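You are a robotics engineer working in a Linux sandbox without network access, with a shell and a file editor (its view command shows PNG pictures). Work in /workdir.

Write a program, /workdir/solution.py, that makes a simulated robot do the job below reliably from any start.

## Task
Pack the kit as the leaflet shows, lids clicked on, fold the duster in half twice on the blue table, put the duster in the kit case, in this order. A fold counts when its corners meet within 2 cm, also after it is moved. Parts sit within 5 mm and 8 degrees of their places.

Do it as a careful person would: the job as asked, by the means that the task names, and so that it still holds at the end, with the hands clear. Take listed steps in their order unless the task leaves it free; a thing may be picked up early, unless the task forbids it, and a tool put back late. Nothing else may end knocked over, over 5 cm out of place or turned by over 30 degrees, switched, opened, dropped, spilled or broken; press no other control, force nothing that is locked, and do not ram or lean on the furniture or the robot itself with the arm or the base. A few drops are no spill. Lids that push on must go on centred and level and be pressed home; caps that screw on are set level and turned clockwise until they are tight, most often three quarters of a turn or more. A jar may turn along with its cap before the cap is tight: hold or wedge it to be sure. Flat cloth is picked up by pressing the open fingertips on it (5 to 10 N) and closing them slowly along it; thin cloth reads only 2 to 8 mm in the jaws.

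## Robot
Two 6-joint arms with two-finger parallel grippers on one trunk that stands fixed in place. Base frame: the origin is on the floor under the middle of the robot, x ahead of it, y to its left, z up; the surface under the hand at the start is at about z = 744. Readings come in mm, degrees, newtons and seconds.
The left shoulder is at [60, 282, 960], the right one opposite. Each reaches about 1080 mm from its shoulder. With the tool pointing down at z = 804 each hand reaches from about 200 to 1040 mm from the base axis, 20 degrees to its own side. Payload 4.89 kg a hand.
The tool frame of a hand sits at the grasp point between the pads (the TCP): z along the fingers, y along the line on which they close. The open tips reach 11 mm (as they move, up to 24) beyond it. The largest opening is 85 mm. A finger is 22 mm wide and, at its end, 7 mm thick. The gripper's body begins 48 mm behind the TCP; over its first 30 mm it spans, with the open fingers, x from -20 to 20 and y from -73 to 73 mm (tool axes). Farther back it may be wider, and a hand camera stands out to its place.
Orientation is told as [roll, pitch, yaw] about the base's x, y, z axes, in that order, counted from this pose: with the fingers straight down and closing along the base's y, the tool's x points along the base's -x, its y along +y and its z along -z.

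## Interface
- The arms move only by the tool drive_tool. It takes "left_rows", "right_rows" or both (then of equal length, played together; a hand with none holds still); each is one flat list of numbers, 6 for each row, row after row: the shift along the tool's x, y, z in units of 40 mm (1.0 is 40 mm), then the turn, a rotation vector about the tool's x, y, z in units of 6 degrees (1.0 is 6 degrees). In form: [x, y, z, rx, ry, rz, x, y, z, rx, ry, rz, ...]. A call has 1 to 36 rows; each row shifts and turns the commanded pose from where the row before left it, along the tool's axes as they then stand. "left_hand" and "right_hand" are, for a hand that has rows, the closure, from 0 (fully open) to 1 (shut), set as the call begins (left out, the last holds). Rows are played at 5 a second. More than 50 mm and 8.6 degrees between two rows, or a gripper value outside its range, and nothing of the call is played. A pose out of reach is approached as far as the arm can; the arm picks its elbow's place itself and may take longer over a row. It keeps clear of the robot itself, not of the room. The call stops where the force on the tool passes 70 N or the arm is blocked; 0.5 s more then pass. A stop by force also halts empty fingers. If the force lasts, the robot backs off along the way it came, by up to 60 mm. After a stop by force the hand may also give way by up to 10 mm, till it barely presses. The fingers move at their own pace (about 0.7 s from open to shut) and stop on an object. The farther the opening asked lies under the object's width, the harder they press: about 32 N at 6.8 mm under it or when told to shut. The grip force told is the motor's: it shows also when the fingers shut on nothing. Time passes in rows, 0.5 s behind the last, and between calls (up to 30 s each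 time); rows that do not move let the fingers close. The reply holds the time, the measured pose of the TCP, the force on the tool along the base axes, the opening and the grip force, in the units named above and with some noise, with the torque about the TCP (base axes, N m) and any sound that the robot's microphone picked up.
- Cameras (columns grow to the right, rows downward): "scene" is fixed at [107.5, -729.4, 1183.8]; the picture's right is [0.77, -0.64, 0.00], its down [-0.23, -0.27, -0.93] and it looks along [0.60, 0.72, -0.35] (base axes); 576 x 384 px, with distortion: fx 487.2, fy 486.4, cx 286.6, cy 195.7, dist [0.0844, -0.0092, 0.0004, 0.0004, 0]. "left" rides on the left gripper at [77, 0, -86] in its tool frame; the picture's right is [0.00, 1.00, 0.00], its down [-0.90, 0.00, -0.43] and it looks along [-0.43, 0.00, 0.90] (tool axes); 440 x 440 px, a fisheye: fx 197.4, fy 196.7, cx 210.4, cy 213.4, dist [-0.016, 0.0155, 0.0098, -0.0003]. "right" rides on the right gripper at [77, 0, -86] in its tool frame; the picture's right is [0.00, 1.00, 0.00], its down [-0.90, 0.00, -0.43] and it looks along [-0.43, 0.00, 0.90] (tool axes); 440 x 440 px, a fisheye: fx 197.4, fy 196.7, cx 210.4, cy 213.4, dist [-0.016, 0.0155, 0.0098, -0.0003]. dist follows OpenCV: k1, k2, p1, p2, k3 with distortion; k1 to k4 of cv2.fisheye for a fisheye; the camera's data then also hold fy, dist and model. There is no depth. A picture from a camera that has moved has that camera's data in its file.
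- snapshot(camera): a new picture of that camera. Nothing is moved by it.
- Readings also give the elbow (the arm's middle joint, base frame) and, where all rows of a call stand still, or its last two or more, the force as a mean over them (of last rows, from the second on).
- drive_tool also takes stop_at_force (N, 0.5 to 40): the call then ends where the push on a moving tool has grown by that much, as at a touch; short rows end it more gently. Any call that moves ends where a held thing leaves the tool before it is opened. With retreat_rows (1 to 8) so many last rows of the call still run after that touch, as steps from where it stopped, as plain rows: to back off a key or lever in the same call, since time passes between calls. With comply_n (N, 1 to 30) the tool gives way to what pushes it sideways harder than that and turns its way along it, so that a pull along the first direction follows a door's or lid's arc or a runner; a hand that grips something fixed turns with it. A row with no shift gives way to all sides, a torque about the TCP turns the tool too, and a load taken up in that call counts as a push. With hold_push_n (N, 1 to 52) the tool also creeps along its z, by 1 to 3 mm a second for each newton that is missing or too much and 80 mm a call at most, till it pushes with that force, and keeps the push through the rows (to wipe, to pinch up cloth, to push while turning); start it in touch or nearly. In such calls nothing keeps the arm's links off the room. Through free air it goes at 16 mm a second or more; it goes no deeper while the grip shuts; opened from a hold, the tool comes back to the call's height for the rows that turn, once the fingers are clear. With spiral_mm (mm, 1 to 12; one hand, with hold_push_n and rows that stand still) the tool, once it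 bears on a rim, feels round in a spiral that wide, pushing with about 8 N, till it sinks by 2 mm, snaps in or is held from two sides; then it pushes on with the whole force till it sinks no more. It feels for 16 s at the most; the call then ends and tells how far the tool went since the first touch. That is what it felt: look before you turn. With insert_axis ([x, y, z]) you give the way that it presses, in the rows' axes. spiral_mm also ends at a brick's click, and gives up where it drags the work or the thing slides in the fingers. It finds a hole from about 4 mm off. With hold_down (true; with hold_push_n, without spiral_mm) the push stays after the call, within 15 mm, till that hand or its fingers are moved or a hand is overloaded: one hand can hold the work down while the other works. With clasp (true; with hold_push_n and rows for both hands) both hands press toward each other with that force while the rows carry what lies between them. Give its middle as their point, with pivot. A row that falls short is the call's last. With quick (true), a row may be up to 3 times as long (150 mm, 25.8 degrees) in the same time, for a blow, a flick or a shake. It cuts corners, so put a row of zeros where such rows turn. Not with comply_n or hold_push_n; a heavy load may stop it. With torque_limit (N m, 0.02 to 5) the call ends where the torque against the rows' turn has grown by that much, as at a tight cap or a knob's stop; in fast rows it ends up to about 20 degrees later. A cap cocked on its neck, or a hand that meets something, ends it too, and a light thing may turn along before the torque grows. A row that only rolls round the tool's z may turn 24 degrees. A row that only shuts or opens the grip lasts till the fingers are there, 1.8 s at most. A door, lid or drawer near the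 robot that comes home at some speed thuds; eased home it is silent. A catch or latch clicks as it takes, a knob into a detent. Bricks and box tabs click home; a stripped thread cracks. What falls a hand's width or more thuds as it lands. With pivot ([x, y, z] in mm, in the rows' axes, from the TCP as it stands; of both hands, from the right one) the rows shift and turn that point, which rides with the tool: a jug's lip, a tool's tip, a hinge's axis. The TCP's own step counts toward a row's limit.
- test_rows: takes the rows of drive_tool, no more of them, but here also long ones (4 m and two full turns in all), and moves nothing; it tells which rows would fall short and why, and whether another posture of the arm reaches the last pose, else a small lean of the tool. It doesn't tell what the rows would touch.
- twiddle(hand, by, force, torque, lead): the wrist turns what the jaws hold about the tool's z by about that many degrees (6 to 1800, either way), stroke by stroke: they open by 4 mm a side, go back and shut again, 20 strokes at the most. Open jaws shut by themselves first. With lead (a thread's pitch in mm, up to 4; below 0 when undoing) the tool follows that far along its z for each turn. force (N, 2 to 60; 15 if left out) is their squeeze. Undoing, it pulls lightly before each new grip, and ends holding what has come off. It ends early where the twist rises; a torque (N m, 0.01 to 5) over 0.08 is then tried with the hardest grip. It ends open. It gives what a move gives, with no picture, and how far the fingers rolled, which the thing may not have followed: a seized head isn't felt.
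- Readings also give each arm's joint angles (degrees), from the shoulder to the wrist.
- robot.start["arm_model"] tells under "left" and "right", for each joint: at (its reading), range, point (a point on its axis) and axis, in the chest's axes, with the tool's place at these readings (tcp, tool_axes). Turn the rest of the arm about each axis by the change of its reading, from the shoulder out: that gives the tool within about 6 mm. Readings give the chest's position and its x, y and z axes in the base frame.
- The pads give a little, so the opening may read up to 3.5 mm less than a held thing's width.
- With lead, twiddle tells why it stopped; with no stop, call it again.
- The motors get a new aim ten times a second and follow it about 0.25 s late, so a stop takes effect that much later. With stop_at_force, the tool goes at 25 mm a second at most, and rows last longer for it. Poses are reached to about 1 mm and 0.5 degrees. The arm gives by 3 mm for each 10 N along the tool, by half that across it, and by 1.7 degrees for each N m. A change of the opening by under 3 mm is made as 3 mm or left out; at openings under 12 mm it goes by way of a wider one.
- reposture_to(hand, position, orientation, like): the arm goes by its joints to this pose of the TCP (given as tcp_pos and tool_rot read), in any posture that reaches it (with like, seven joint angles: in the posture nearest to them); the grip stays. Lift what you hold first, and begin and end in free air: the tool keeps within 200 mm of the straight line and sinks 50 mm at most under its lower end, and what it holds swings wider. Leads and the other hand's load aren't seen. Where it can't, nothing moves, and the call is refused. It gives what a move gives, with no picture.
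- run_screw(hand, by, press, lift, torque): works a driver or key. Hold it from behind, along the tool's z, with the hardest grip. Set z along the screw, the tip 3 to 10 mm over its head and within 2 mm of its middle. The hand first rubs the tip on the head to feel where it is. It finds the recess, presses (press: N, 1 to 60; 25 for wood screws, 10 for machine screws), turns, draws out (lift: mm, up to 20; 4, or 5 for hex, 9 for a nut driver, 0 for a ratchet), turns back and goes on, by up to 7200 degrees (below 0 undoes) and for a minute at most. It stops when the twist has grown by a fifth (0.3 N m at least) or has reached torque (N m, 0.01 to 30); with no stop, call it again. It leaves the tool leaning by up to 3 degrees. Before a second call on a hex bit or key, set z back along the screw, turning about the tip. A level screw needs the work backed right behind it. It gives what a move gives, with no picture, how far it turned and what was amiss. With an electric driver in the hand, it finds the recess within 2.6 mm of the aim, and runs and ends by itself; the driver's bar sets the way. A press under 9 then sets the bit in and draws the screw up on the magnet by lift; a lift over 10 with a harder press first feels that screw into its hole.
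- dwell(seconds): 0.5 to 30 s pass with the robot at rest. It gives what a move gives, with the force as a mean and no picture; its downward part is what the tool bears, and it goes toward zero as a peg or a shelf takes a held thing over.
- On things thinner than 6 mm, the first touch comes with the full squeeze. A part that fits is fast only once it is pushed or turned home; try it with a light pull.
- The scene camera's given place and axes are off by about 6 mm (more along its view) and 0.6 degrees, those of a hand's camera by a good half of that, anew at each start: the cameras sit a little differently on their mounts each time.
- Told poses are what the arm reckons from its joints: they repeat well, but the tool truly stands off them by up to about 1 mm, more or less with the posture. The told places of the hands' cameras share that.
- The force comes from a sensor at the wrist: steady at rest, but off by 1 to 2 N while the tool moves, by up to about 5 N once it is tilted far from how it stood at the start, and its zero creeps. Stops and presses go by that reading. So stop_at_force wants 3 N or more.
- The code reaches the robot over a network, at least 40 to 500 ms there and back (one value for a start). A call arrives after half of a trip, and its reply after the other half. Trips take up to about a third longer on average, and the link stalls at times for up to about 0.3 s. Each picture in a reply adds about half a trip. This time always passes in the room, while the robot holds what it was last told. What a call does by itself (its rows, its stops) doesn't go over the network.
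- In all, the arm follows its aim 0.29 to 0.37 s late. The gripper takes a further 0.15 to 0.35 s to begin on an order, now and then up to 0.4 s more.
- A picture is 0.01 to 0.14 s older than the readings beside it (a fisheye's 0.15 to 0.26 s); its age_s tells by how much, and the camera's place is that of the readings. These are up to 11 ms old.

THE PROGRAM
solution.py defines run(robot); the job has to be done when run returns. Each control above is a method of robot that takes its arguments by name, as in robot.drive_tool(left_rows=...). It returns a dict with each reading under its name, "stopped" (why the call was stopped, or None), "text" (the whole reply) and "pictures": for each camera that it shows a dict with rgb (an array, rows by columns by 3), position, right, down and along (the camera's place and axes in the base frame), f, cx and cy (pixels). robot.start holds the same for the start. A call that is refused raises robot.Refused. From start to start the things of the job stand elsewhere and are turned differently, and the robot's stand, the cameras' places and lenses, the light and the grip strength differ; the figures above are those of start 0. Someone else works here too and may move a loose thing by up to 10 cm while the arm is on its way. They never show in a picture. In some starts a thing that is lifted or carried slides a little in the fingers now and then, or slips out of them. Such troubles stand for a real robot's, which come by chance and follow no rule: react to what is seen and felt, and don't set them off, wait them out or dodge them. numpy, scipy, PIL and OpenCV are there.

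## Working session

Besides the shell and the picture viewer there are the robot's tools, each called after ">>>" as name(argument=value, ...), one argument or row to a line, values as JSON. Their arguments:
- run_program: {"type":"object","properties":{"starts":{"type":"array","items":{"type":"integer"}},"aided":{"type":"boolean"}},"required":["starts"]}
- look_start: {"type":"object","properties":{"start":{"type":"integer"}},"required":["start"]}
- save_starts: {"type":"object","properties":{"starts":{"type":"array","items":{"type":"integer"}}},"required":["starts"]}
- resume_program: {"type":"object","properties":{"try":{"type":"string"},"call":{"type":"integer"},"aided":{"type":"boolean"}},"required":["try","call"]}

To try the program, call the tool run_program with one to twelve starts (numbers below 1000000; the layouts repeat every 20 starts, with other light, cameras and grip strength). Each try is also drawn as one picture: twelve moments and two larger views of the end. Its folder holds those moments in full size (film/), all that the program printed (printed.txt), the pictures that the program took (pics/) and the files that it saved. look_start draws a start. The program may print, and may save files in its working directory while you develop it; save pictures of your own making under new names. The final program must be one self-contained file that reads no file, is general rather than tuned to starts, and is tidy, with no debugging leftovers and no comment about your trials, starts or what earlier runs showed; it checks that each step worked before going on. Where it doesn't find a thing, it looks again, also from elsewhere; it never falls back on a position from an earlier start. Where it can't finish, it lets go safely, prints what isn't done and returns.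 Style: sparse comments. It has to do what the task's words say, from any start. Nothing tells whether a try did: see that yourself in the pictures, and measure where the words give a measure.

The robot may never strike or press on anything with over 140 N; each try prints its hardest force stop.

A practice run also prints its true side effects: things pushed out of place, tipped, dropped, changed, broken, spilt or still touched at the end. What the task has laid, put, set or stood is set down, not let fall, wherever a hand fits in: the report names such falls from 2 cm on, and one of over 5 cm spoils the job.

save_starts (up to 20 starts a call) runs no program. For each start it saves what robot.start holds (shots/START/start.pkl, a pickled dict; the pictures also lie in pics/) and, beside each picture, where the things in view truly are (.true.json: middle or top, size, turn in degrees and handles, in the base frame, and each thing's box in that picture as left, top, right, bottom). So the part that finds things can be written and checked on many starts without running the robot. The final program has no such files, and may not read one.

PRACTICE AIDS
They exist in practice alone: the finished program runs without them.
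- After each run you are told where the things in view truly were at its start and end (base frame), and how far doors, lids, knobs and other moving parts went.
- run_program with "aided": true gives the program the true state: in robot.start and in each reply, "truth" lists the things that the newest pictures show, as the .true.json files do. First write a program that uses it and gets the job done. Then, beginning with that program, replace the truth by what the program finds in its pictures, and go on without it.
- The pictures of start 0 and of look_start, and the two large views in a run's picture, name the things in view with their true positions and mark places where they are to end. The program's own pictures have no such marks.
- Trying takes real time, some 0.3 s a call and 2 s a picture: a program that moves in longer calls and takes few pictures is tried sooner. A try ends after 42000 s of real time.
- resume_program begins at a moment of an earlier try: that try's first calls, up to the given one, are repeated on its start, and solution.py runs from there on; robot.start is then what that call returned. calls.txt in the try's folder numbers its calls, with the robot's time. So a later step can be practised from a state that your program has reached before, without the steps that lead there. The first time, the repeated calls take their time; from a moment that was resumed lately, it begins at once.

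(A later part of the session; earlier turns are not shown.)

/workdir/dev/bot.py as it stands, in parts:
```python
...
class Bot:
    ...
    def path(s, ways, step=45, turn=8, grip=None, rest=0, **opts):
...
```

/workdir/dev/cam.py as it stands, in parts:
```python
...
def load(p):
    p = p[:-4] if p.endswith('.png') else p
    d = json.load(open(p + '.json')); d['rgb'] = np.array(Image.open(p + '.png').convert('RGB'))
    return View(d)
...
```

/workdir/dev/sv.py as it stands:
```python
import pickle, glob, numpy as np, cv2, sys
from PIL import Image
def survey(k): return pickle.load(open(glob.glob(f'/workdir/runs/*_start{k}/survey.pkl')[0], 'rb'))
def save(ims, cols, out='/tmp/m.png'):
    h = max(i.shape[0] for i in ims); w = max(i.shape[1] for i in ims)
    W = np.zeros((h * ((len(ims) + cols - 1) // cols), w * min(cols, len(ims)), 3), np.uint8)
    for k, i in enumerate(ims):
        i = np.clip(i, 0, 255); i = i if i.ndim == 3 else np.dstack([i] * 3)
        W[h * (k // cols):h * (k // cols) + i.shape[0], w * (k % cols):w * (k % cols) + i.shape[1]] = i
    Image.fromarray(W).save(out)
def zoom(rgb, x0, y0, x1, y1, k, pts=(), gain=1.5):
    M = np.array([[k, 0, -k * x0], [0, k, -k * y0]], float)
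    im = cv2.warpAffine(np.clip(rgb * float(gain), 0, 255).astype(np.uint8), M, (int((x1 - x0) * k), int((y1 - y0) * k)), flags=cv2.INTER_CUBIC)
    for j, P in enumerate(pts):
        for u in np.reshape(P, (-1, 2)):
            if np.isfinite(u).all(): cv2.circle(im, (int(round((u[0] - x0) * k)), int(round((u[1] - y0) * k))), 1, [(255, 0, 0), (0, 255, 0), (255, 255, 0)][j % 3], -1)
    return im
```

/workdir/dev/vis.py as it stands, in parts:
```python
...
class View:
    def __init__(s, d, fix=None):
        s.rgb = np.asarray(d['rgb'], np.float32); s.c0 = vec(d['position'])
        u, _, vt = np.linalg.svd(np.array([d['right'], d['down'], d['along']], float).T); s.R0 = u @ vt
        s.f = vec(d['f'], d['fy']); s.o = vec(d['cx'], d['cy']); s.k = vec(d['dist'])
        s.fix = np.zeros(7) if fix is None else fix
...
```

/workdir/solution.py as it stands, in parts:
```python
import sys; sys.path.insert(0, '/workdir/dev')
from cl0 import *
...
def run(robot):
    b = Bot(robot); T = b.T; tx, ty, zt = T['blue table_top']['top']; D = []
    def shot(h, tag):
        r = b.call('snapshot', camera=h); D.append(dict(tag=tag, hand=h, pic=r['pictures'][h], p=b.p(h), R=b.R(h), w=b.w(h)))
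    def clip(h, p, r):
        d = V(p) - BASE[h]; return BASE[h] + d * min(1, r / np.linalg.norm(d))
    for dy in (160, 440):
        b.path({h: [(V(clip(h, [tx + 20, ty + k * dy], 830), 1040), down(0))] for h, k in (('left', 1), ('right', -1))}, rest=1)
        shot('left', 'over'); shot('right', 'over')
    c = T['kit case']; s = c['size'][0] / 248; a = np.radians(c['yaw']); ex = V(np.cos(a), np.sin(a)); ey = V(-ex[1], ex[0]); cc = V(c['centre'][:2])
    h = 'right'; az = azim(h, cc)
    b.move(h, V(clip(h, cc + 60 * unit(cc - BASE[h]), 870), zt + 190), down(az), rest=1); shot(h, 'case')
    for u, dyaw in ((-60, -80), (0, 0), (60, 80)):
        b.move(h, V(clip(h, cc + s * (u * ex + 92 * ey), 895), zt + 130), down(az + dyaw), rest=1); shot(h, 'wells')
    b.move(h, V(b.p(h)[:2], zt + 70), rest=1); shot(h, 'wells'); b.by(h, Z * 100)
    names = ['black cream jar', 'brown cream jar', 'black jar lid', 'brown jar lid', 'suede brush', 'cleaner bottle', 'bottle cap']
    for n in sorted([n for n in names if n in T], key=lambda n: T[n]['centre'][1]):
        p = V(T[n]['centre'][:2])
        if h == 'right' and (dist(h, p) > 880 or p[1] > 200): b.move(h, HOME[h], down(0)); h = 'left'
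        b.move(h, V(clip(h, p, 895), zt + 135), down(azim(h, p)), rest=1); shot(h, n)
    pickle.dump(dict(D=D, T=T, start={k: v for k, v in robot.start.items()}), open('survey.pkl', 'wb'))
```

View /tmp/m.png

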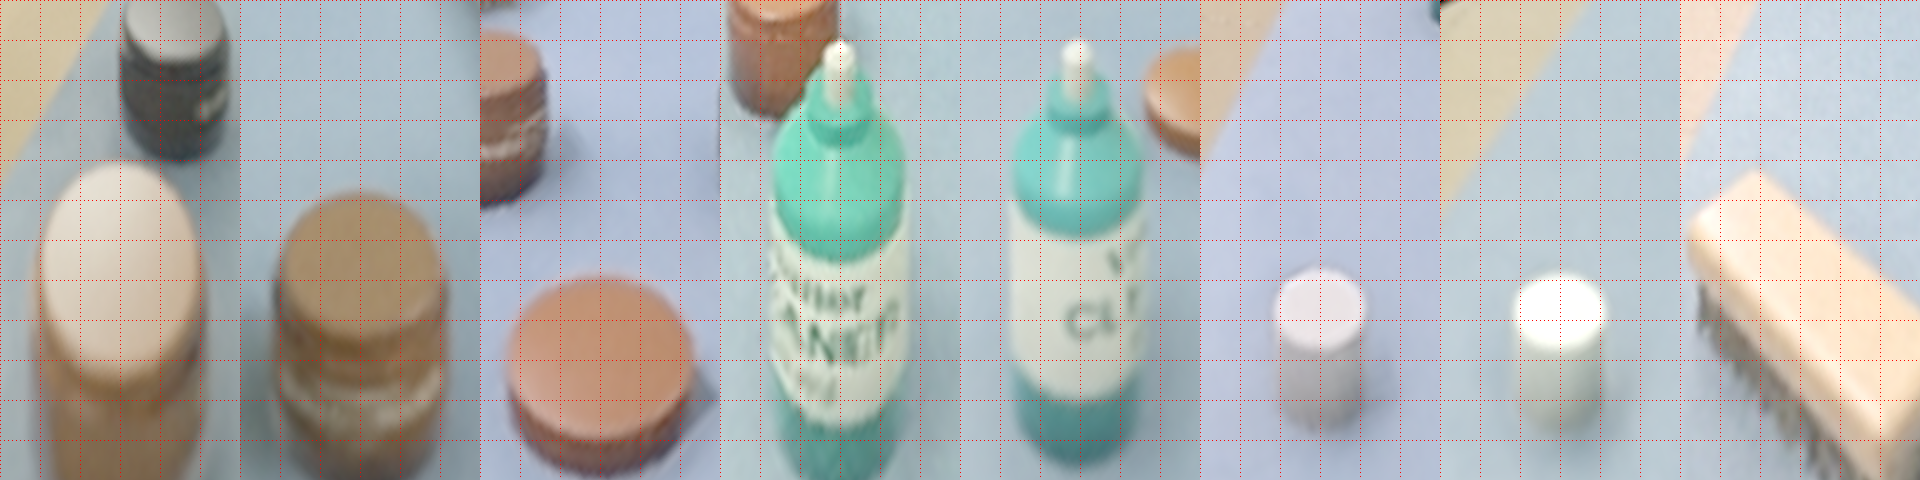

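```bash
mkdir -p /workdir/dev/src; cd /workdir/dev; cat > build.py <<'EOF'
"""build.py [final] [out]: joins src/*.py; lines ending in #D and files named *dbg* are dropped in the final build"""
import glob, sys, re
final = 'final' in sys.argv
out = []
for f in sorted(glob.glob('/workdir/dev/src/*.py')):
    if final and 'dbg' in f: continue
    t = ''.join(l for l in open(f) if not (final and l.rstrip().endswith('#D')))
    out.append(t.strip('\n'))
text = '\n\n\n'.join(out) + '\n'
compile(text, 'solution.py', 'exec')
open('/workdir/solution.py', 'w').write(text)
print(len(text.split('\n')), 'lines')
EOF
cat > src/1_base.py <<'EOF'
"""Packs the cleaning kit, folds the duster twice and lays it in the case. Units: mm, degrees, N."""
import itertools
from collections import namedtuple

import cv2
import numpy as np
from scipy import ndimage
from scipy.optimize import linear_sum_assignment
from scipy.spatial.distance import cdist
from scipy.spatial.transform import Rotation

HANDS = ("left", "right")
SIDE = {"left": 1, "right": -1}
OTHER = {"left": "right", "right": "left"}
UP = np.array([0.0, 0.0, 1.0])
TIP = 24.6  # shut fingertips beyond the TCP


class Trouble(Exception):
    """A step did not work."""


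def vec(*parts):
    return np.concatenate([np.ravel(p) for p in parts]).astype(float)


def norm(v):
    return np.linalg.norm(v, axis=-1)


def unit(v):
    return v / (norm(v)[..., None] + 1e-12)


def toward(angle):
    a = np.radians(angle)
    return np.stack([np.cos(a), np.sin(a)], -1)


def bearing(v):
    return np.degrees(np.arctan2(v[..., 1], v[..., 0]))


def left_of(v):
    return np.stack([-v[..., 1], v[..., 0]], -1)


def wrap(angle, around=0.0, period=360.0):
    return (angle - around + period / 2) % period - period / 2 + around


def at_height(xy, z):
    return np.concatenate([xy, np.broadcast_to(z, np.shape(xy)[:-1])[..., None]], -1)


def ramp(v, zero, one):
    return np.clip((v - zero) / (one - zero), 0, 1)


def spin(*rotvec):
    return Rotation.from_rotvec(vec(*rotvec), degrees=True).as_matrix()


def grid(low, high, step):
    axes = [np.arange(a, b + step / 2, step, dtype=float) for a, b in zip(low, high)]
    return np.stack(np.meshgrid(*axes, indexing="ij"), -1)


def largest(mask):
    labels, count = ndimage.label(mask)
    return labels == 1 + np.bincount(labels.ravel())[1:].argmax() if count else mask


class Shape:
    """An upright solid: a point or rectangle (half sizes), widened by a profile of (radius, height)."""

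    def __init__(self, profile, half=(0, 0)):
        self.profile = np.array(profile, float)
        self.round = not any(half)
        self.half = vec(half) + self.profile[:, 0].max()
        self.height = self.profile[:, 1].max()
        if self.round:
            self.normal = toward(np.arange(0, 360, 7.5))
            self.core = 0 * self.normal
        else:
            self.normal = np.repeat(toward([0, 90, 180, 270]), 14, axis=0)
            self.core = (self.normal + left_of(self.normal) * np.tile(np.linspace(-0.9, 0.9, 14), 4)[:, None]) * half

    def outline(self, eye, size, grow=0.0):
        """Points of the silhouette for an eye, both in the solid's own frame."""
        radius, z = self.profile.T * size
        rings = self.core * size + self.normal * (radius + grow)[:, None, None]
        outer = (((rings - eye[:2]) * self.normal).sum(-1) / (eye[2] - z)[:, None]).argmax(0)
        return at_height(rings[outer, np.arange(len(outer))], z[outer])


# The kit at unit size; its true size is measured on the case.
DECK, WELL_FLOOR, TRAY_FLOOR, ROW = 22.3, 9.8, 4.0, 91.8
TRAY, TRAY_HALF = vec(0, -43), vec(120, 90)
CASE = Shape([(8, 2), (8, DECK)], (116, 128.5))
JAR = Shape([(21.7, 1.5), (22.1, 28), (20.5, 36.7)])
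LID = Shape([(23.5, 0.5), (23.5, 9.5), (22.5, 11)])
BRUSH = Shape([(3, 16), (3, 28.5), (1.5, 30.5)], (10.9, 32.2))
BOTTLE = Shape([(16.5, 1.5), (16.5, 58), (8, 75), (3.6, 86.5)])
CAP = Shape([(11.5, 0.3), (11.4, 20.8)])
JAR_WELL = Shape([(23.1, 0)])
BOTTLE_WELL = Shape([(17.55, 0)])
SLOT = Shape([(2, 0)], (12.8, 34.2))

# along: place in the row; seat: height of its foot when packed; hold: fingertips above its foot
Part = namedtuple("Part", "name shape colour along seat hold well on")
PARTS = {p.name: p for p in (
    Part("black jar", JAR, "black", 30.4, WELL_FLOOR, 17, JAR_WELL, None),
    Part("brown jar", JAR, "brown", -36.2, WELL_FLOOR, 17, JAR_WELL, None),
    Part("black lid", LID, "black", 30.4, 39.5, 2.2, None, "black jar"),
    Part("brown lid", LID, "brown", -36.2, 39.5, 2.2, None, "brown jar"),
    Part("brush", BRUSH, "wood", 94.0, WELL_FLOOR, 18, SLOT, None),
    Part("bottle", BOTTLE, "bottle", -96.3, WELL_FLOOR, 40, BOTTLE_WELL, None),
    Part("cap", CAP, "white", -96.3, 80.0, 5, None, "bottle"))}
EOF
cat > src/2_vision.py <<'EOF'
def pixels(image, uv, blend=cv2.INTER_LINEAR):
    flat = np.resize(uv.astype(np.float32), (uv.size // 2048 + 1, 1024, 2))
    out = cv2.remap(image, flat, None, blend)
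    return out.reshape(-1, *image.shape[2:])[:uv.size // 2].reshape(uv.shape[:-1] + image.shape[2:])


class Camera:
    """What is learnt about a hand's camera: the error of its mount and the table's tint in it."""

    def __init__(self):
        self.error = np.zeros(6)
        self.tint = None

    def learn_tint(self, views):
        chroma = np.vstack([v.chroma[20:230:3, 60:360:3].reshape(-1, 2) for v in views])
        blue = chroma[(chroma[:, 0] < -0.1) & (chroma[:, 1] < 0.12)]
        if len(blue) < 300:
            raise Trouble("the blue table is not in view")
        self.tint = np.median(blue, 0)
        for v in views:
            v.colours = None


class View:
    """A fisheye picture, with the pose of the tool and the boxes on it that block the sight."""

    def __init__(self, picture, camera, tool, boxes):
        self.rgb = np.asarray(picture["rgb"], np.float32)
        self.grey = self.rgb.mean(2)
        self.camera, self.tool, self.boxes = camera, tool, boxes
        u, _, vt = np.linalg.svd(np.array([picture[k] for k in ("right", "down", "along")], float).T)
        self.told = vec(picture["position"]), u @ vt
        self.focal, self.centre = vec(picture["f"], picture["fy"]), vec(picture["cx"], picture["cy"])
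        self.lens = vec(vec(picture["dist"])[::-1], 1)
        r, g, b = np.log(cv2.GaussianBlur(self.rgb, (0, 0), 0.7) + 6).transpose(2, 0, 1)
        self.chroma, self.light = np.dstack([r - b, g - (r + b) / 2]), g
        self.colours = None

    @property
    def eye(self):
        return self.told[0] + self.told[1] @ self.camera.error[:3]

    def project(self, points):
        q = (points - self.eye) @ self.told[1] @ spin(self.camera.error[3:])
        off = norm(q[..., :2]) + 1e-9
        angle = np.minimum(np.arctan2(off, q[..., 2]), 1.5)
        return q[..., :2] * (angle * np.polyval(self.lens, angle ** 2) / off)[..., None] * self.focal + self.centre

    def sees(self, points):
        seen = norm(self.project(points) - self.centre) < 207
        eye = (self.eye - self.tool[0]) @ self.tool[1]
        ray = (points - self.eye) @ self.tool[1] + 1e-9
        for low, high in self.boxes:
            a, b = (low - eye) / ray, (high - eye) / ray
            seen &= np.minimum(a, b).max(-1) > np.minimum(np.maximum(a, b).min(-1), 1)
        return seen

    def colour(self, name, points):
        """How much the points look like the named colour, from 0 to 1."""
        if self.colours is None:
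            warm, green = (self.chroma - self.camera.tint).transpose(2, 0, 1)
            table = ramp(abs(warm), 0.2, 0.09) * ramp(abs(green), 0.14, 0.07)
            light = self.light - np.median(self.light[table >= min(0.9, table.max())])
            grey = ramp(warm, 0.09, 0.2) * ramp(warm, 0.7, 0.5) * ramp(green, 0.2, 0.12)
            brown = ramp(warm, 0.38, 0.58) * ramp(green, 0.27, 0.18)
            white = grey * ramp(light, -0.35, 0.15)
            teal = ramp(green, 0.07, 0.16) * ramp(warm, 0.4, 0.2)
            self.colours = {
                "table": table * ramp(light, -1.2, -0.8), "grey": grey, "white": white,
                "black": grey * ramp(light, 0.5, -0.45), "brown": brown * ramp(light, 1.2, -0.2),
                "wood": brown * ramp(light, -1.2, -0.05), "bottle": np.maximum(teal, 0.6 * white),
                "yellow": ramp(warm, 0.45, 0.85) * ramp(green, 0.08, 0.22)}
        return pixels(self.colours[name].astype(np.float32), self.project(points))

    def edges(self, points, tangents, reach, dark_inside=False):
        """The strongest edge across an outline at each point: its pixel, normal and weight."""
        uv = self.project(points)
        along = unit(self.project(points + tangents / 2) - uv)
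        normal = left_of(along)
        steps = np.arange(-reach - 1.25, reach + 1.3, 0.25)
        line = uv[:, None] + normal[:, None] * steps[:, None]
        image = self.grey if dark_inside else self.rgb
        profile = sum(pixels(image, line + k * along[:, None], cv2.INTER_CUBIC) for k in (-1, 0, 1))
        slope = ndimage.gaussian_filter1d(profile, 2.4, axis=1, order=1, mode="nearest") * 4 / 3
        slope = slope if dark_inside else norm(slope) / 1.7
        best = slope[:, 5:-5].argmax(1) + 5
        a, b, c = (slope[np.arange(len(uv)), best + k] for k in (-1, 0, 1))
        shift = steps[best] + np.clip((a - c) / np.minimum(a - 2 * b + c, -1e-9), -1, 1) / 8
        return uv + normal * shift[:, None], normal, ramp(b, 1, 6) * (b >= np.maximum(a, c))


def trace(view, shape, foot, axes, size, grow=0.0):
    """A solid's silhouette in the base frame: points and tangents."""
    points = shape.outline((view.eye - foot) @ axes, size, grow)
    return foot + points @ axes.T, at_height(left_of(shape.normal), 0) @ axes.T


def fit(model, guess, spread, reaches=(4, 2.5, 1.5), dark_inside=False):
    """Moves model(x), a list of (view, points, tangents), onto the edges. Gives x and the share that fits."""
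    guess, spread = vec(guess), vec(spread)
    x = guess.copy()
    for reach in reaches:
        outlines = model(x)
        seen = vec(*[v.sees(p) for v, p, _ in outlines])
        found = [v.edges(p, t, reach, dark_inside) for v, p, t in outlines]
        edge, normal, weight = (np.concatenate(column) for column in zip(*found))

        def gaps(at):
            return ((np.vstack([v.project(p) for v, p, _ in model(at)]) - edge) * normal).sum(1)

        start = gaps(x)
        slopes = np.stack([(gaps(x + d) - start) * 100 for d in np.eye(len(x)) / 100], 1)
        step, prior = 0 * x, 0.3 / spread ** 2
        for tolerance in reach / vec(1.5, 2, 3, 4, 5, 5):
            w = seen * weight / (1 + ((start + slopes @ step) / tolerance) ** 2) ** 2
            step = np.linalg.solve(slopes.T * w @ slopes + np.diag(prior), prior * (guess - x) - slopes.T * w @ start)
        x = x + step
    return x, (seen * weight * (abs(gaps(x)) < 0.8)).sum() / max(seen.sum(), 0.3 * len(seen))


def fit_solid(view, shape, foot, yaw, size, hole=False):
    """Place, yaw, apparent growth and fit of an upright solid or a hole."""
    def model(x):
        return [(view, *trace(view, shape, vec(x[:2], foot[2]), spin(0, 0, x[2]), size, x[3]))]

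    x, share = fit(model, vec(foot[:2], yaw, 0), (10, 10, 10, 0.15), dark_inside=hole)
    return x[:2], x[2], x[3], share


def pad_outline(view):
    """The silhouette of the open fingers' pads."""
    points, tangents = [], []
    for side in (-1, 1):
        corners = np.array([[9.55, 49.1, 8.3], [9.55, 42.1, 8.3], [-9.55, 42.1, 8.3], [-9.55, 42.1, -24]]) * (1, side, 1)
        for a, b in zip(corners, corners[1:]):
            points += [a + (b - a) * t for t in np.linspace(0.25, 0.75, 12)]
            tangents += [unit(b - a) * side] * 12
    return view.tool[0] + np.array(points) @ view.tool[1].T, np.array(tangents) @ view.tool[1].T


def find_pads(view):
    """Shifts the camera on its mount until the fingers are where the picture has them."""
    points, tangents = pad_outline(view)
    normal = left_of(unit(view.project(points + tangents) - view.project(points)))
    shifts = grid((-10, -12, -15), (10, 12, 15), 1.25).reshape(-1, 3)
    uv = view.project(points - (shifts @ view.told[1].T)[:, None])
    contrast = np.clip(pixels(view.grey, uv + 1.5 * normal) - pixels(view.grey, uv - 1.5 * normal), -25, 25)
    view.camera.error[:3] += shifts[contrast.mean(1).argmax()]


def mosaic(views, colour, points):
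    """A colour's strength at the points in each view, NaN where the view does not see them."""
    return np.array([np.where(v.sees(points), v.colour(colour, points), np.nan) for v in views])


def mean_seen(values, axis=0, unseen=0.0):
    count = np.isfinite(values).sum(axis)
    return np.where(count > 0, np.nansum(values, axis) / np.maximum(count, 1), unseen)


def search_case(views, middle, z, sizes):
    """The grey rectangle with table all round it: place, yaw (but for quarter turns) and size."""
    step = 5
    points = at_height(grid(middle - 750, middle + 750, step), z)
    image = mean_seen(mosaic(views, "grey", points) - mosaic(views, "table", points)).astype(np.float32)
    best = (-np.inf,)
    for yaw in range(0, 180, 3):
        places = (points[..., :2] - middle) @ spin(0, 0, yaw)[:2, :2].T
        turned = pixels(image, (places[..., ::-1] + 750) / step)
        for size in sizes:
            boxes = [2 * np.round(CASE.half[::-1] * size / step - 0.5).astype(int) + 1 + k for k in (-6, 0, 6)]
            inner, edge, outer = (cv2.boxFilter(turned, -1, tuple(map(int, b)), normalize=False) for b in boxes)
            score = (2 * edge - inner - outer) / (boxes[2].prod() - boxes[0].prod())
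            best = max(best, (score.max(), *(middle + places.reshape(-1, 2)[score.argmax()]), yaw, size))
    if best[0] < 0.4:
        raise Trouble("the case is not in view")
    return vec(best[1:])


def likeness(views, part, places, yaw, z, size):
    """How well the part, standing at each place, explains the views: its colour inside, table around."""
    scores, weights = [], []
    axes = spin(0, 0, yaw)
    feet = at_height(places, z)[:, None]
    middle = feet.mean((0, 1))
    for v in views:
        eye = (v.eye - middle) @ axes
        margin = 1.5 + norm(eye) / 130
        rim, ring = (part.shape.outline(eye, size, grow)[::2] @ axes.T for grow in (-margin, margin))
        body = np.vstack([rim, (rim[::2] + UP * part.shape.height * size / 2) / 2])
        inside, own, table = (mosaic([v], c, feet + p)[0] for c, p in
                              ((part.colour, body), (part.colour, ring), ("table", ring)))
        scores.append(mean_seen(inside, 1) - 0.7 * mean_seen(own, 1) - 0.3 * mean_seen(1 - table, 1))
        weights.append((np.isfinite(inside).mean(1) > 0.8) / norm(eye) ** 4)
    return (np.array(scores) * weights).sum(0) / (np.sum(weights, 0) + 1e-20)


def search_parts(views, parts, places, z, size):
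    """Finds the parts among the places, no two at the same one: {name: (place, yaw)}."""
    spots, scores = [], {}
    for row, part in enumerate(parts):
        centre = at_height(places, z + part.shape.height * size * 0.6)
        likely = places[mean_seen(mosaic(views, part.colour, centre)) > 0.4]
        cells = np.unique(likely // 80, axis=0, return_inverse=True)[1].ravel()
        found = [(s, p, yaw) for cell in set(cells) for yaw in ([0] if part.shape.round else range(0, 180, 12))
                 for s, p in zip(likeness(views, part, likely[cells == cell], yaw, z, size), likely[cells == cell])
                 if s > 0.35]
        for score, place, yaw in sorted(found, key=lambda f: -f[0]):
            spot = next((i for i, s in enumerate(spots) if norm(s - place) < 28), len(spots))
            if spot == len(spots):
                spots.append(place)
            scores.setdefault((row, spot), (score, place, yaw))
    gain = np.zeros((len(parts), len(spots)))
    for key, (score, _, _) in scores.items():
        gain[key] = score
    dbg("gain", [(p.name, np.sort(g)[::-1][:3].round(2).tolist()) for p, g in zip(parts, gain)])  #D
    gain *= gain > gain.max(0, initial=0) - 0.06
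    return {parts[r].name: scores[r, s][1:] for r, s in zip(*linear_sum_assignment(-gain ** 3)) if gain[r, s] > 0.45}
EOF
cat > src/8_dbg.py <<'EOF'
np.set_printoptions(precision=2, suppress=True, linewidth=220)
def dbg(*a):
    with open("log.txt", "a") as f: print(*[round(float(x), 2) if isinstance(x, (float, np.floating)) else x for x in a], file=f)
EOF
python3 build.py; cat > t5.py <<'EOF'
import sys, time, os; sys.path.insert(0,'/workdir'); sys.path.insert(0,'/workdir/dev')
from sv import *
import solution as S_; from solution import *
from vis import rot
S_.dbg=lambda *a: print('  ',*a)
N={'black jar':'black cream jar','brown jar':'brown cream jar','black lid':'black jar lid','brown lid':'brown jar lid','brush':'suede brush','bottle':'cleaner bottle','cap':'bottle cap'}
boxes=[(vec(-45,-80,-100),vec(25,80,-22)),(vec(-13,39,-30),vec(13,66,13)),(vec(-13,-66,-30),vec(13,-39,13))]
FX=pickle.load(open('fx.pkl','rb')); E={n:[] for n in N}
for k in range(20,28):
    S=survey(k); T=S['T']; zt=T['blue table_top']['top'][2]; s=T['kit case']['size'][0]/248
    cams={h:Camera() for h in HANDS}; Vs=[View(d['pic'],cams[d['hand']],(d['p'],d['R']),boxes) for d in S['D']]
    for h in HANDS:
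        cams[h].learn_tint([v for v in Vs[:4] if v.camera is cams[h]]); find_pads(Vs[HANDS.index(h)])
    t=time.time(); c=search_case(Vs[:4],vec(T['blue table_top']['top'][:2]),738+23,np.arange(.94,1.24,.04)); t1=time.time()
    print(k,cams['right'].error[:3]-FX[k][:3],'case',c[:2]-T['kit case']['centre'][:2],wrap(c[2]-T['kit case']['yaw'],0,180),c[3]-s,'%.1fs'%(t1-t))
    cams['right'].error[:]=FX[k][:6]
    m=vec(T['blue table_top']['top'][:2]); P=grid((-345,-635),(345,635),3).reshape(-1,2)@spin(0,0,T['blue table_top']['yaw']+90)[:2,:2].T+m
    P=P[(abs((P-c[:2])@spin(0,0,c[2])[:2,:2])>CASE.half*s).any(1)]
    F=search_parts(Vs[:4],list(PARTS.values()),P,zt,s); print('  %.1fs'%(time.time()-t1),{n:round(norm(F[n][0]-T[N[n]]['centre'][:2])) if n in F else None for n in N})
    for d,v in zip(S['D'],Vs):
        for n in F:
            if d['tag']==N[n]:
                p,yaw,g,sh=fit_solid(v,PARTS[n].shape,vec(F[n][0],zt),F[n][1],s); E[n].append(vec((p-T[N[n]]['centre'][:2])@d['R'][:2,:2],g,sh,d['hand']=='right'))
for n in N: print(n,*np.array(E[n]).T)
EOF
python3 t5.py
```

```text
345 lines
20 [ 0.34  0.4  -1.82] case [-3.82 -0.66] 0.0 0.020000000000000018 0.6s
   gain [('black jar', [0.64, 0.62, 0.53]), ('brown jar', [0.82, 0.72, 0.0]), ('black lid', [0.88, 0.5, 0.0]), ('brown lid', [0.92, 0.72, 0.0]), ('brush', [0.75, 0.57, 0.38]), ('bottle', [0.79, 0.0, 0.0]), ('cap', [0.94, 0.61, 0.48])]
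  14.4s {'black jar': 2, 'brown jar': 2, 'black lid': 1, 'brown lid': 4, 'brush': 7, 'bottle': 2, 'cap': 3}
21 [-0.93  0.26 -2.34] case [-1.92 -0.72] 1.0 0.04290322580645167 0.6s
   gain [('black jar', [0.66, 0.61, 0.0]), ('brown jar', [0.81, 0.65, 0.37]), ('black lid', [0.79, 0.45, 0.0]), ('brown lid', [0.95, 0.66, 0.0]), ('brush', [0.75, 0.52, 0.44]), ('bottle', [0.0, 0.0, 0.0]), ('cap', [0.83, 0.51, 0.45])]
  11.1s {'black jar': 1, 'brown jar': 6, 'black lid': 2, 'brown lid': 2, 'brush': 4, 'bottle': None, 'cap': 8}
22 [ 0.84  0.02 -1.16] case [-3.24 -0.43] -1.0 0.011612903225806548 0.7s
   gain [('black jar', [0.7, 0.42, 0.0]), ('brown jar', [0.8, 0.69, 0.41]), ('black lid', [0.67, 0.51, 0.42]), ('brown lid', [0.9, 0.7, 0.4]), ('brush', [0.79, 0.42, 0.0]), ('bottle', [0.7, 0.0, 0.0]), ('cap', [0.92, 0.59, 0.43])]
  12.7s {'black jar': 2, 'brown jar': 3, 'black lid': 4, 'brown lid': 2, 'brush': 3, 'bottle': 2, 'cap': 6}
23 [-0.55 -1.35  0.2 ] case [-0.52  0.98] -2.0 0.003225806451613078 0.6s
   gain [('black jar', [0.72, 0.56, 0.0]), ('brown jar', [0.76, 0.68, 0.0]), ('black lid', [0.79, 0.6, 0.37]), ('brown lid', [0.85, 0.59, 0.5]), ('brush', [0.42, 0.38, 0.36]), ('bottle', [0.79, 0.0, 0.0]), ('cap', [0.59, 0.59, 0.48])]
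  10.0s {'black jar': 1, 'brown jar': 6, 'black lid': 2, 'brown lid': 3, 'brush': None, 'bottle': 3, 'cap': 3}
24 [-0.56  0.71 -1.36] case [ 0.9  -0.24] 2.0 -0.004838709677419173 0.6s
   gain [('black jar', [0.64, 0.41, 0.0]), ('brown jar', [0.89, 0.75, 0.0]), ('black lid', [0.82, 0.0, 0.0]), ('brown lid', [0.82, 0.68, 0.35]), ('brush', [0.65, 0.0, 0.0]), ('bottle', [0.56, 0.0, 0.0]), ('cap', [0.86, 0.61, 0.46])]
  10.5s {'black jar': None, 'brown jar': 2, 'black lid': 3, 'brown lid': 3, 'brush': 3, 'bottle': 3, 'cap': 5}
25 [-0.76 -0.96 -3.08] case [-0.18  2.58] 1.0 -0.0004838709677419395 0.6s
   gain [('black jar', [0.6, 0.53, 0.0]), ('brown jar', [0.86, 0.75, 0.38]), ('black lid', [0.76, 0.51, 0.0]), ('brown lid', [0.91, 0.71, 0.41]), ('brush', [0.84, 0.48, 0.0]), ('bottle', [0.0, 0.0, 0.0]), ('cap', [0.73, 0.61, 0.52])]
  13.0s {'black jar': 10, 'brown jar': 2, 'black lid': 4, 'brown lid': 7, 'brush': 4, 'bottle': None, 'cap': 11}
26 [ 0.73 -1.05 -1.39] case [-2.61  1.14] 0.0 0.01935483870967758 0.6s
   gain [('black jar', [0.65, 0.59, 0.0]), ('brown jar', [0.89, 0.69, 0.0]), ('black lid', [0.82, 0.39, 0.0]), ('brown lid', [0.94, 0.71, 0.0]), ('brush', [0.94, 0.0, 0.0]), ('bottle', [0.78, 0.0, 0.0]), ('cap', [0.59, 0.51, 0.45])]
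  10.1s {'black jar': 5, 'brown jar': 1, 'black lid': 2, 'brown lid': 2, 'brush': 1, 'bottle': 4, 'cap': 848}
27 [-1.53 -1.21 -0.57] case [-0.13  0.73] 0.0 -0.01693548387096766 0.6s
   gain [('black jar', [0.67, 0.47, 0.0]), ('brown jar', [0.93, 0.62, 0.36]), ('black lid', [0.9, 0.69, 0.0]), ('brown lid', [0.87, 0.79, 0.0]), ('brush', [0.93, 0.52, 0.37]), ('bottle', [0.68, 0.0, 0.0]), ('cap', [0.72, 0.53, 0.51])]
  13.9s {'black jar': None, 'brown jar': 7, 'black lid': 6, 'brown lid': 5, 'brush': 2, 'bottle': 6, 'cap': 6}
black jar [0.26 1.28 0.05 0.64 2.52 0.48] [ 0.12  1.12 -0.34 -0.14 -0.21 -0.42] [-0.04  0.03  0.01 -0.01  0.04 -0.01] [0.79 0.79 0.73 0.73 0.96 0.81] [1. 1. 1. 0. 0. 1.]
brown jar [ 1.15  2.89 -0.42 -0.21  0.6  -0.11  1.02  0.51] [ 0.3  -0.04 -0.17 -0.12 -0.41  0.11 -0.23 -0.31] [-0.02  0.09 -0.05  0.   -0.04  0.04  0.03 -0.05] [0.96 1.   0.85 0.79 0.88 0.73 0.75 0.75] [1. 0. 1. 1. 0. 1. 1. 0.]
black lid [-0.95  0.27 -0.96 -1.44 -0.3  -0.74 -0.37 -0.74] [ 0.7   0.94 -0.27 -0.62 -0.26 -0.13  0.32 -0.46] [0.09 0.14 0.16 0.23 0.18 0.15 0.12 0.18] [1.   0.92 1.   1.   1.   1.   1.   1.  ] [1. 1. 1. 1. 0. 1. 1. 1.]
brown lid [ 0.24 -0.19 -1.35 -1.82 -1.65  2.28 -0.8  -0.5 ] [ 2.2   0.69  0.32  0.01 -0.39 -0.61  0.36 -0.48] [0.08 0.02 0.18 0.09 0.1  0.23 0.09 0.1 ] [0.92 0.79 0.9  0.77 0.83 1.   0.79 0.85] [0. 1. 1. 1. 1. 0. 0. 1.]
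brush [ 0.88  0.67 -0.44  0.24 -0.78  1.    0.3 ] [ 0.75 -0.9   0.1  -0.35  1.01 -0.36 -0.23] [-0.09  0.07 -0.16 -0.11 -0.02 -0.17  0.11] [0.77 0.75 0.79 0.88 0.66 0.75 0.79] [0. 0. 1. 0. 1. 0. 0.]
bottle [ 0.54  0.65 -0.68  0.77  0.94  0.07] [ 0.42 -0.62  0.62 -0.6   0.03  0.05] [-0.05  0.08  0.04  0.06  0.01  0.01] [0.78 0.83 0.73 0.57 0.73 0.48] [1. 0. 1. 0. 1. 1.]
cap [  -0.39    1.18   -0.99    0.64    0.67    5.78 -730.65   -0.28] [   0.01   -0.38   -0.26    0.23   -0.48    0.05 -431.38   -0.75] [-0.06  0.07 -0.02  0.03  0.05  0.    0.    0.07] [0.96 0.98 0.78 1.   1.   0.23 0.   0.95] [1. 0. 1. 0. 0. 0. 0. 1.]
```

```bash
cd /workdir && ls -la . dev dev/src runs | head -150
```

```text
.:
total 48
drwxr-xr-x  7 agent agent  4096 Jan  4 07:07 .
drwxr-xr-x 22 root  root   4096 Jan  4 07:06 ..
drwxr-xr-x  4 agent agent  4096 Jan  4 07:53 dev
drwxr-xr-x  2 agent agent  4096 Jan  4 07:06 pics
drwxr-xr-x 31 agent agent  4096 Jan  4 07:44 runs
drwxr-xr-x 22 agent agent  4096 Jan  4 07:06 shots
-rw-r--r--  1 agent agent 15724 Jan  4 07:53 solution.py
drwxr-xr-x  3 agent agent  4096 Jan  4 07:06 start0

dev:
total 84
drwxr-xr-x 4 agent agent 4096 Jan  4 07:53 .
drwxr-xr-x 7 agent agent 4096 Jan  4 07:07 ..
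drwxr-xr-x 2 agent agent 4096 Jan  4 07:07 __pycache__
-rw-r--r-- 1 agent agent 3839 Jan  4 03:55 bot.py
-rw-r--r-- 1 agent agent  532 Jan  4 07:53 build.py
-rw-r--r-- 1 agent agent 1840 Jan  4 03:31 cam.py
-rw-r--r-- 1 agent agent 5600 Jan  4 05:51 cl0.py
-rw-r--r-- 1 agent agent  826 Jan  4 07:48 fx.pkl
-rw-r--r-- 1 agent agent 1052 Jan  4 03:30 mont.py
-rw-r--r-- 1 agent agent 2596 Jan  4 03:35 pack0.py
-rwxr-xr-x 1 agent agent  266 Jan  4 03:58 show.sh
drwxr-xr-x 2 agent agent 4096 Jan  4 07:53 src
-rw-r--r-- 1 agent agent  212 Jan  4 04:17 stack.py
-rw-r--r-- 1 agent agent 1128 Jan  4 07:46 sv.py
-rw-r--r-- 1 agent agent 1760 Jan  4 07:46 t1.py
-rw-r--r-- 1 agent agent 1225 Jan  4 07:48 t2.py
-rw-r--r-- 1 agent agent 2073 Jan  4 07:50 t3.py
-rw-r--r-- 1 agent agent  928 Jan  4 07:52 t4.py
-rw-r--r-- 1 agent agent 1874 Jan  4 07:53 t5.py
-rw-r--r-- 1 agent agent 2441 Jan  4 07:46 vis.py

dev/src:
total 32
drwxr-xr-x 2 agent agent  4096 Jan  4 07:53 .
drwxr-xr-x 4 agent agent  4096 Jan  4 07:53 ..
-rw-r--r-- 1 agent agent  4130 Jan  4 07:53 1_base.py
-rw-r--r-- 1 agent agent 11384 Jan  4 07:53 2_vision.py
-rw-r--r-- 1 agent agent   206 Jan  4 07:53 8_dbg.py

runs:
total 124
drwxr-xr-x 31 agent agent 4096 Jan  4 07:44 .
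drwxr-xr-x  7 agent agent 4096 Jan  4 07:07 ..
drwxr-xr-x  2 agent agent 4096 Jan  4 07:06 002_start0
drwxr-xr-x  2 agent agent 4096 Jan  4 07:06 003_start0
drwxr-xr-x  2 agent agent 4096 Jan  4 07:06 004_start0
drwxr-xr-x  2 agent agent 4096 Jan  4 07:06 005_start0
drwxr-xr-x  2 agent agent 4096 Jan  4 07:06 006_start0
drwxr-xr-x  2 agent agent 4096 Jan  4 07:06 007_start0
drwxr-xr-x  2 agent agent 4096 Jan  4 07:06 008_start0
drwxr-xr-x  2 agent agent 4096 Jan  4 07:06 009_start0
drwxr-xr-x  2 agent agent 4096 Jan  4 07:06 010_start0
drwxr-xr-x  2 agent agent 4096 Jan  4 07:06 011_start0
drwxr-xr-x  2 agent agent 4096 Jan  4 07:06 012_start0
drwxr-xr-x  2 agent agent 4096 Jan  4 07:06 013_start0
drwxr-xr-x  2 agent agent 4096 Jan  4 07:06 014_start0
drwxr-xr-x  2 agent agent 4096 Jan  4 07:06 015_start0
drwxr-xr-x  2 agent agent 4096 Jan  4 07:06 016_start0
drwxr-xr-x  2 agent agent 4096 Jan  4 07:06 017_start0
drwxr-xr-x  2 agent agent 4096 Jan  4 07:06 018_start0
drwxr-xr-x  2 agent agent 4096 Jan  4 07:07 019_start0
drwxr-xr-x  2 agent agent 4096 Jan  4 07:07 020_start0
drwxr-xr-x  2 agent agent 4096 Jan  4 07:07 021_start0
drwxr-xr-x  4 agent agent 4096 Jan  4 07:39 022_start0
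drwxr-xr-x  4 agent agent 4096 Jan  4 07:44 023_start20
drwxr-xr-x  4 agent agent 4096 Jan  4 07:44 023_start21
drwxr-xr-x  4 agent agent 4096 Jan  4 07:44 023_start22
drwxr-xr-x  4 agent agent 4096 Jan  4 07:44 023_start23
drwxr-xr-x  4 agent agent 4096 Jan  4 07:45 023_start24
drwxr-xr-x  4 agent agent 4096 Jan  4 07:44 023_start25
drwxr-xr-x  4 agent agent 4096 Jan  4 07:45 023_start26
drwxr-xr-x  4 agent agent 4096 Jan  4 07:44 023_start27
```

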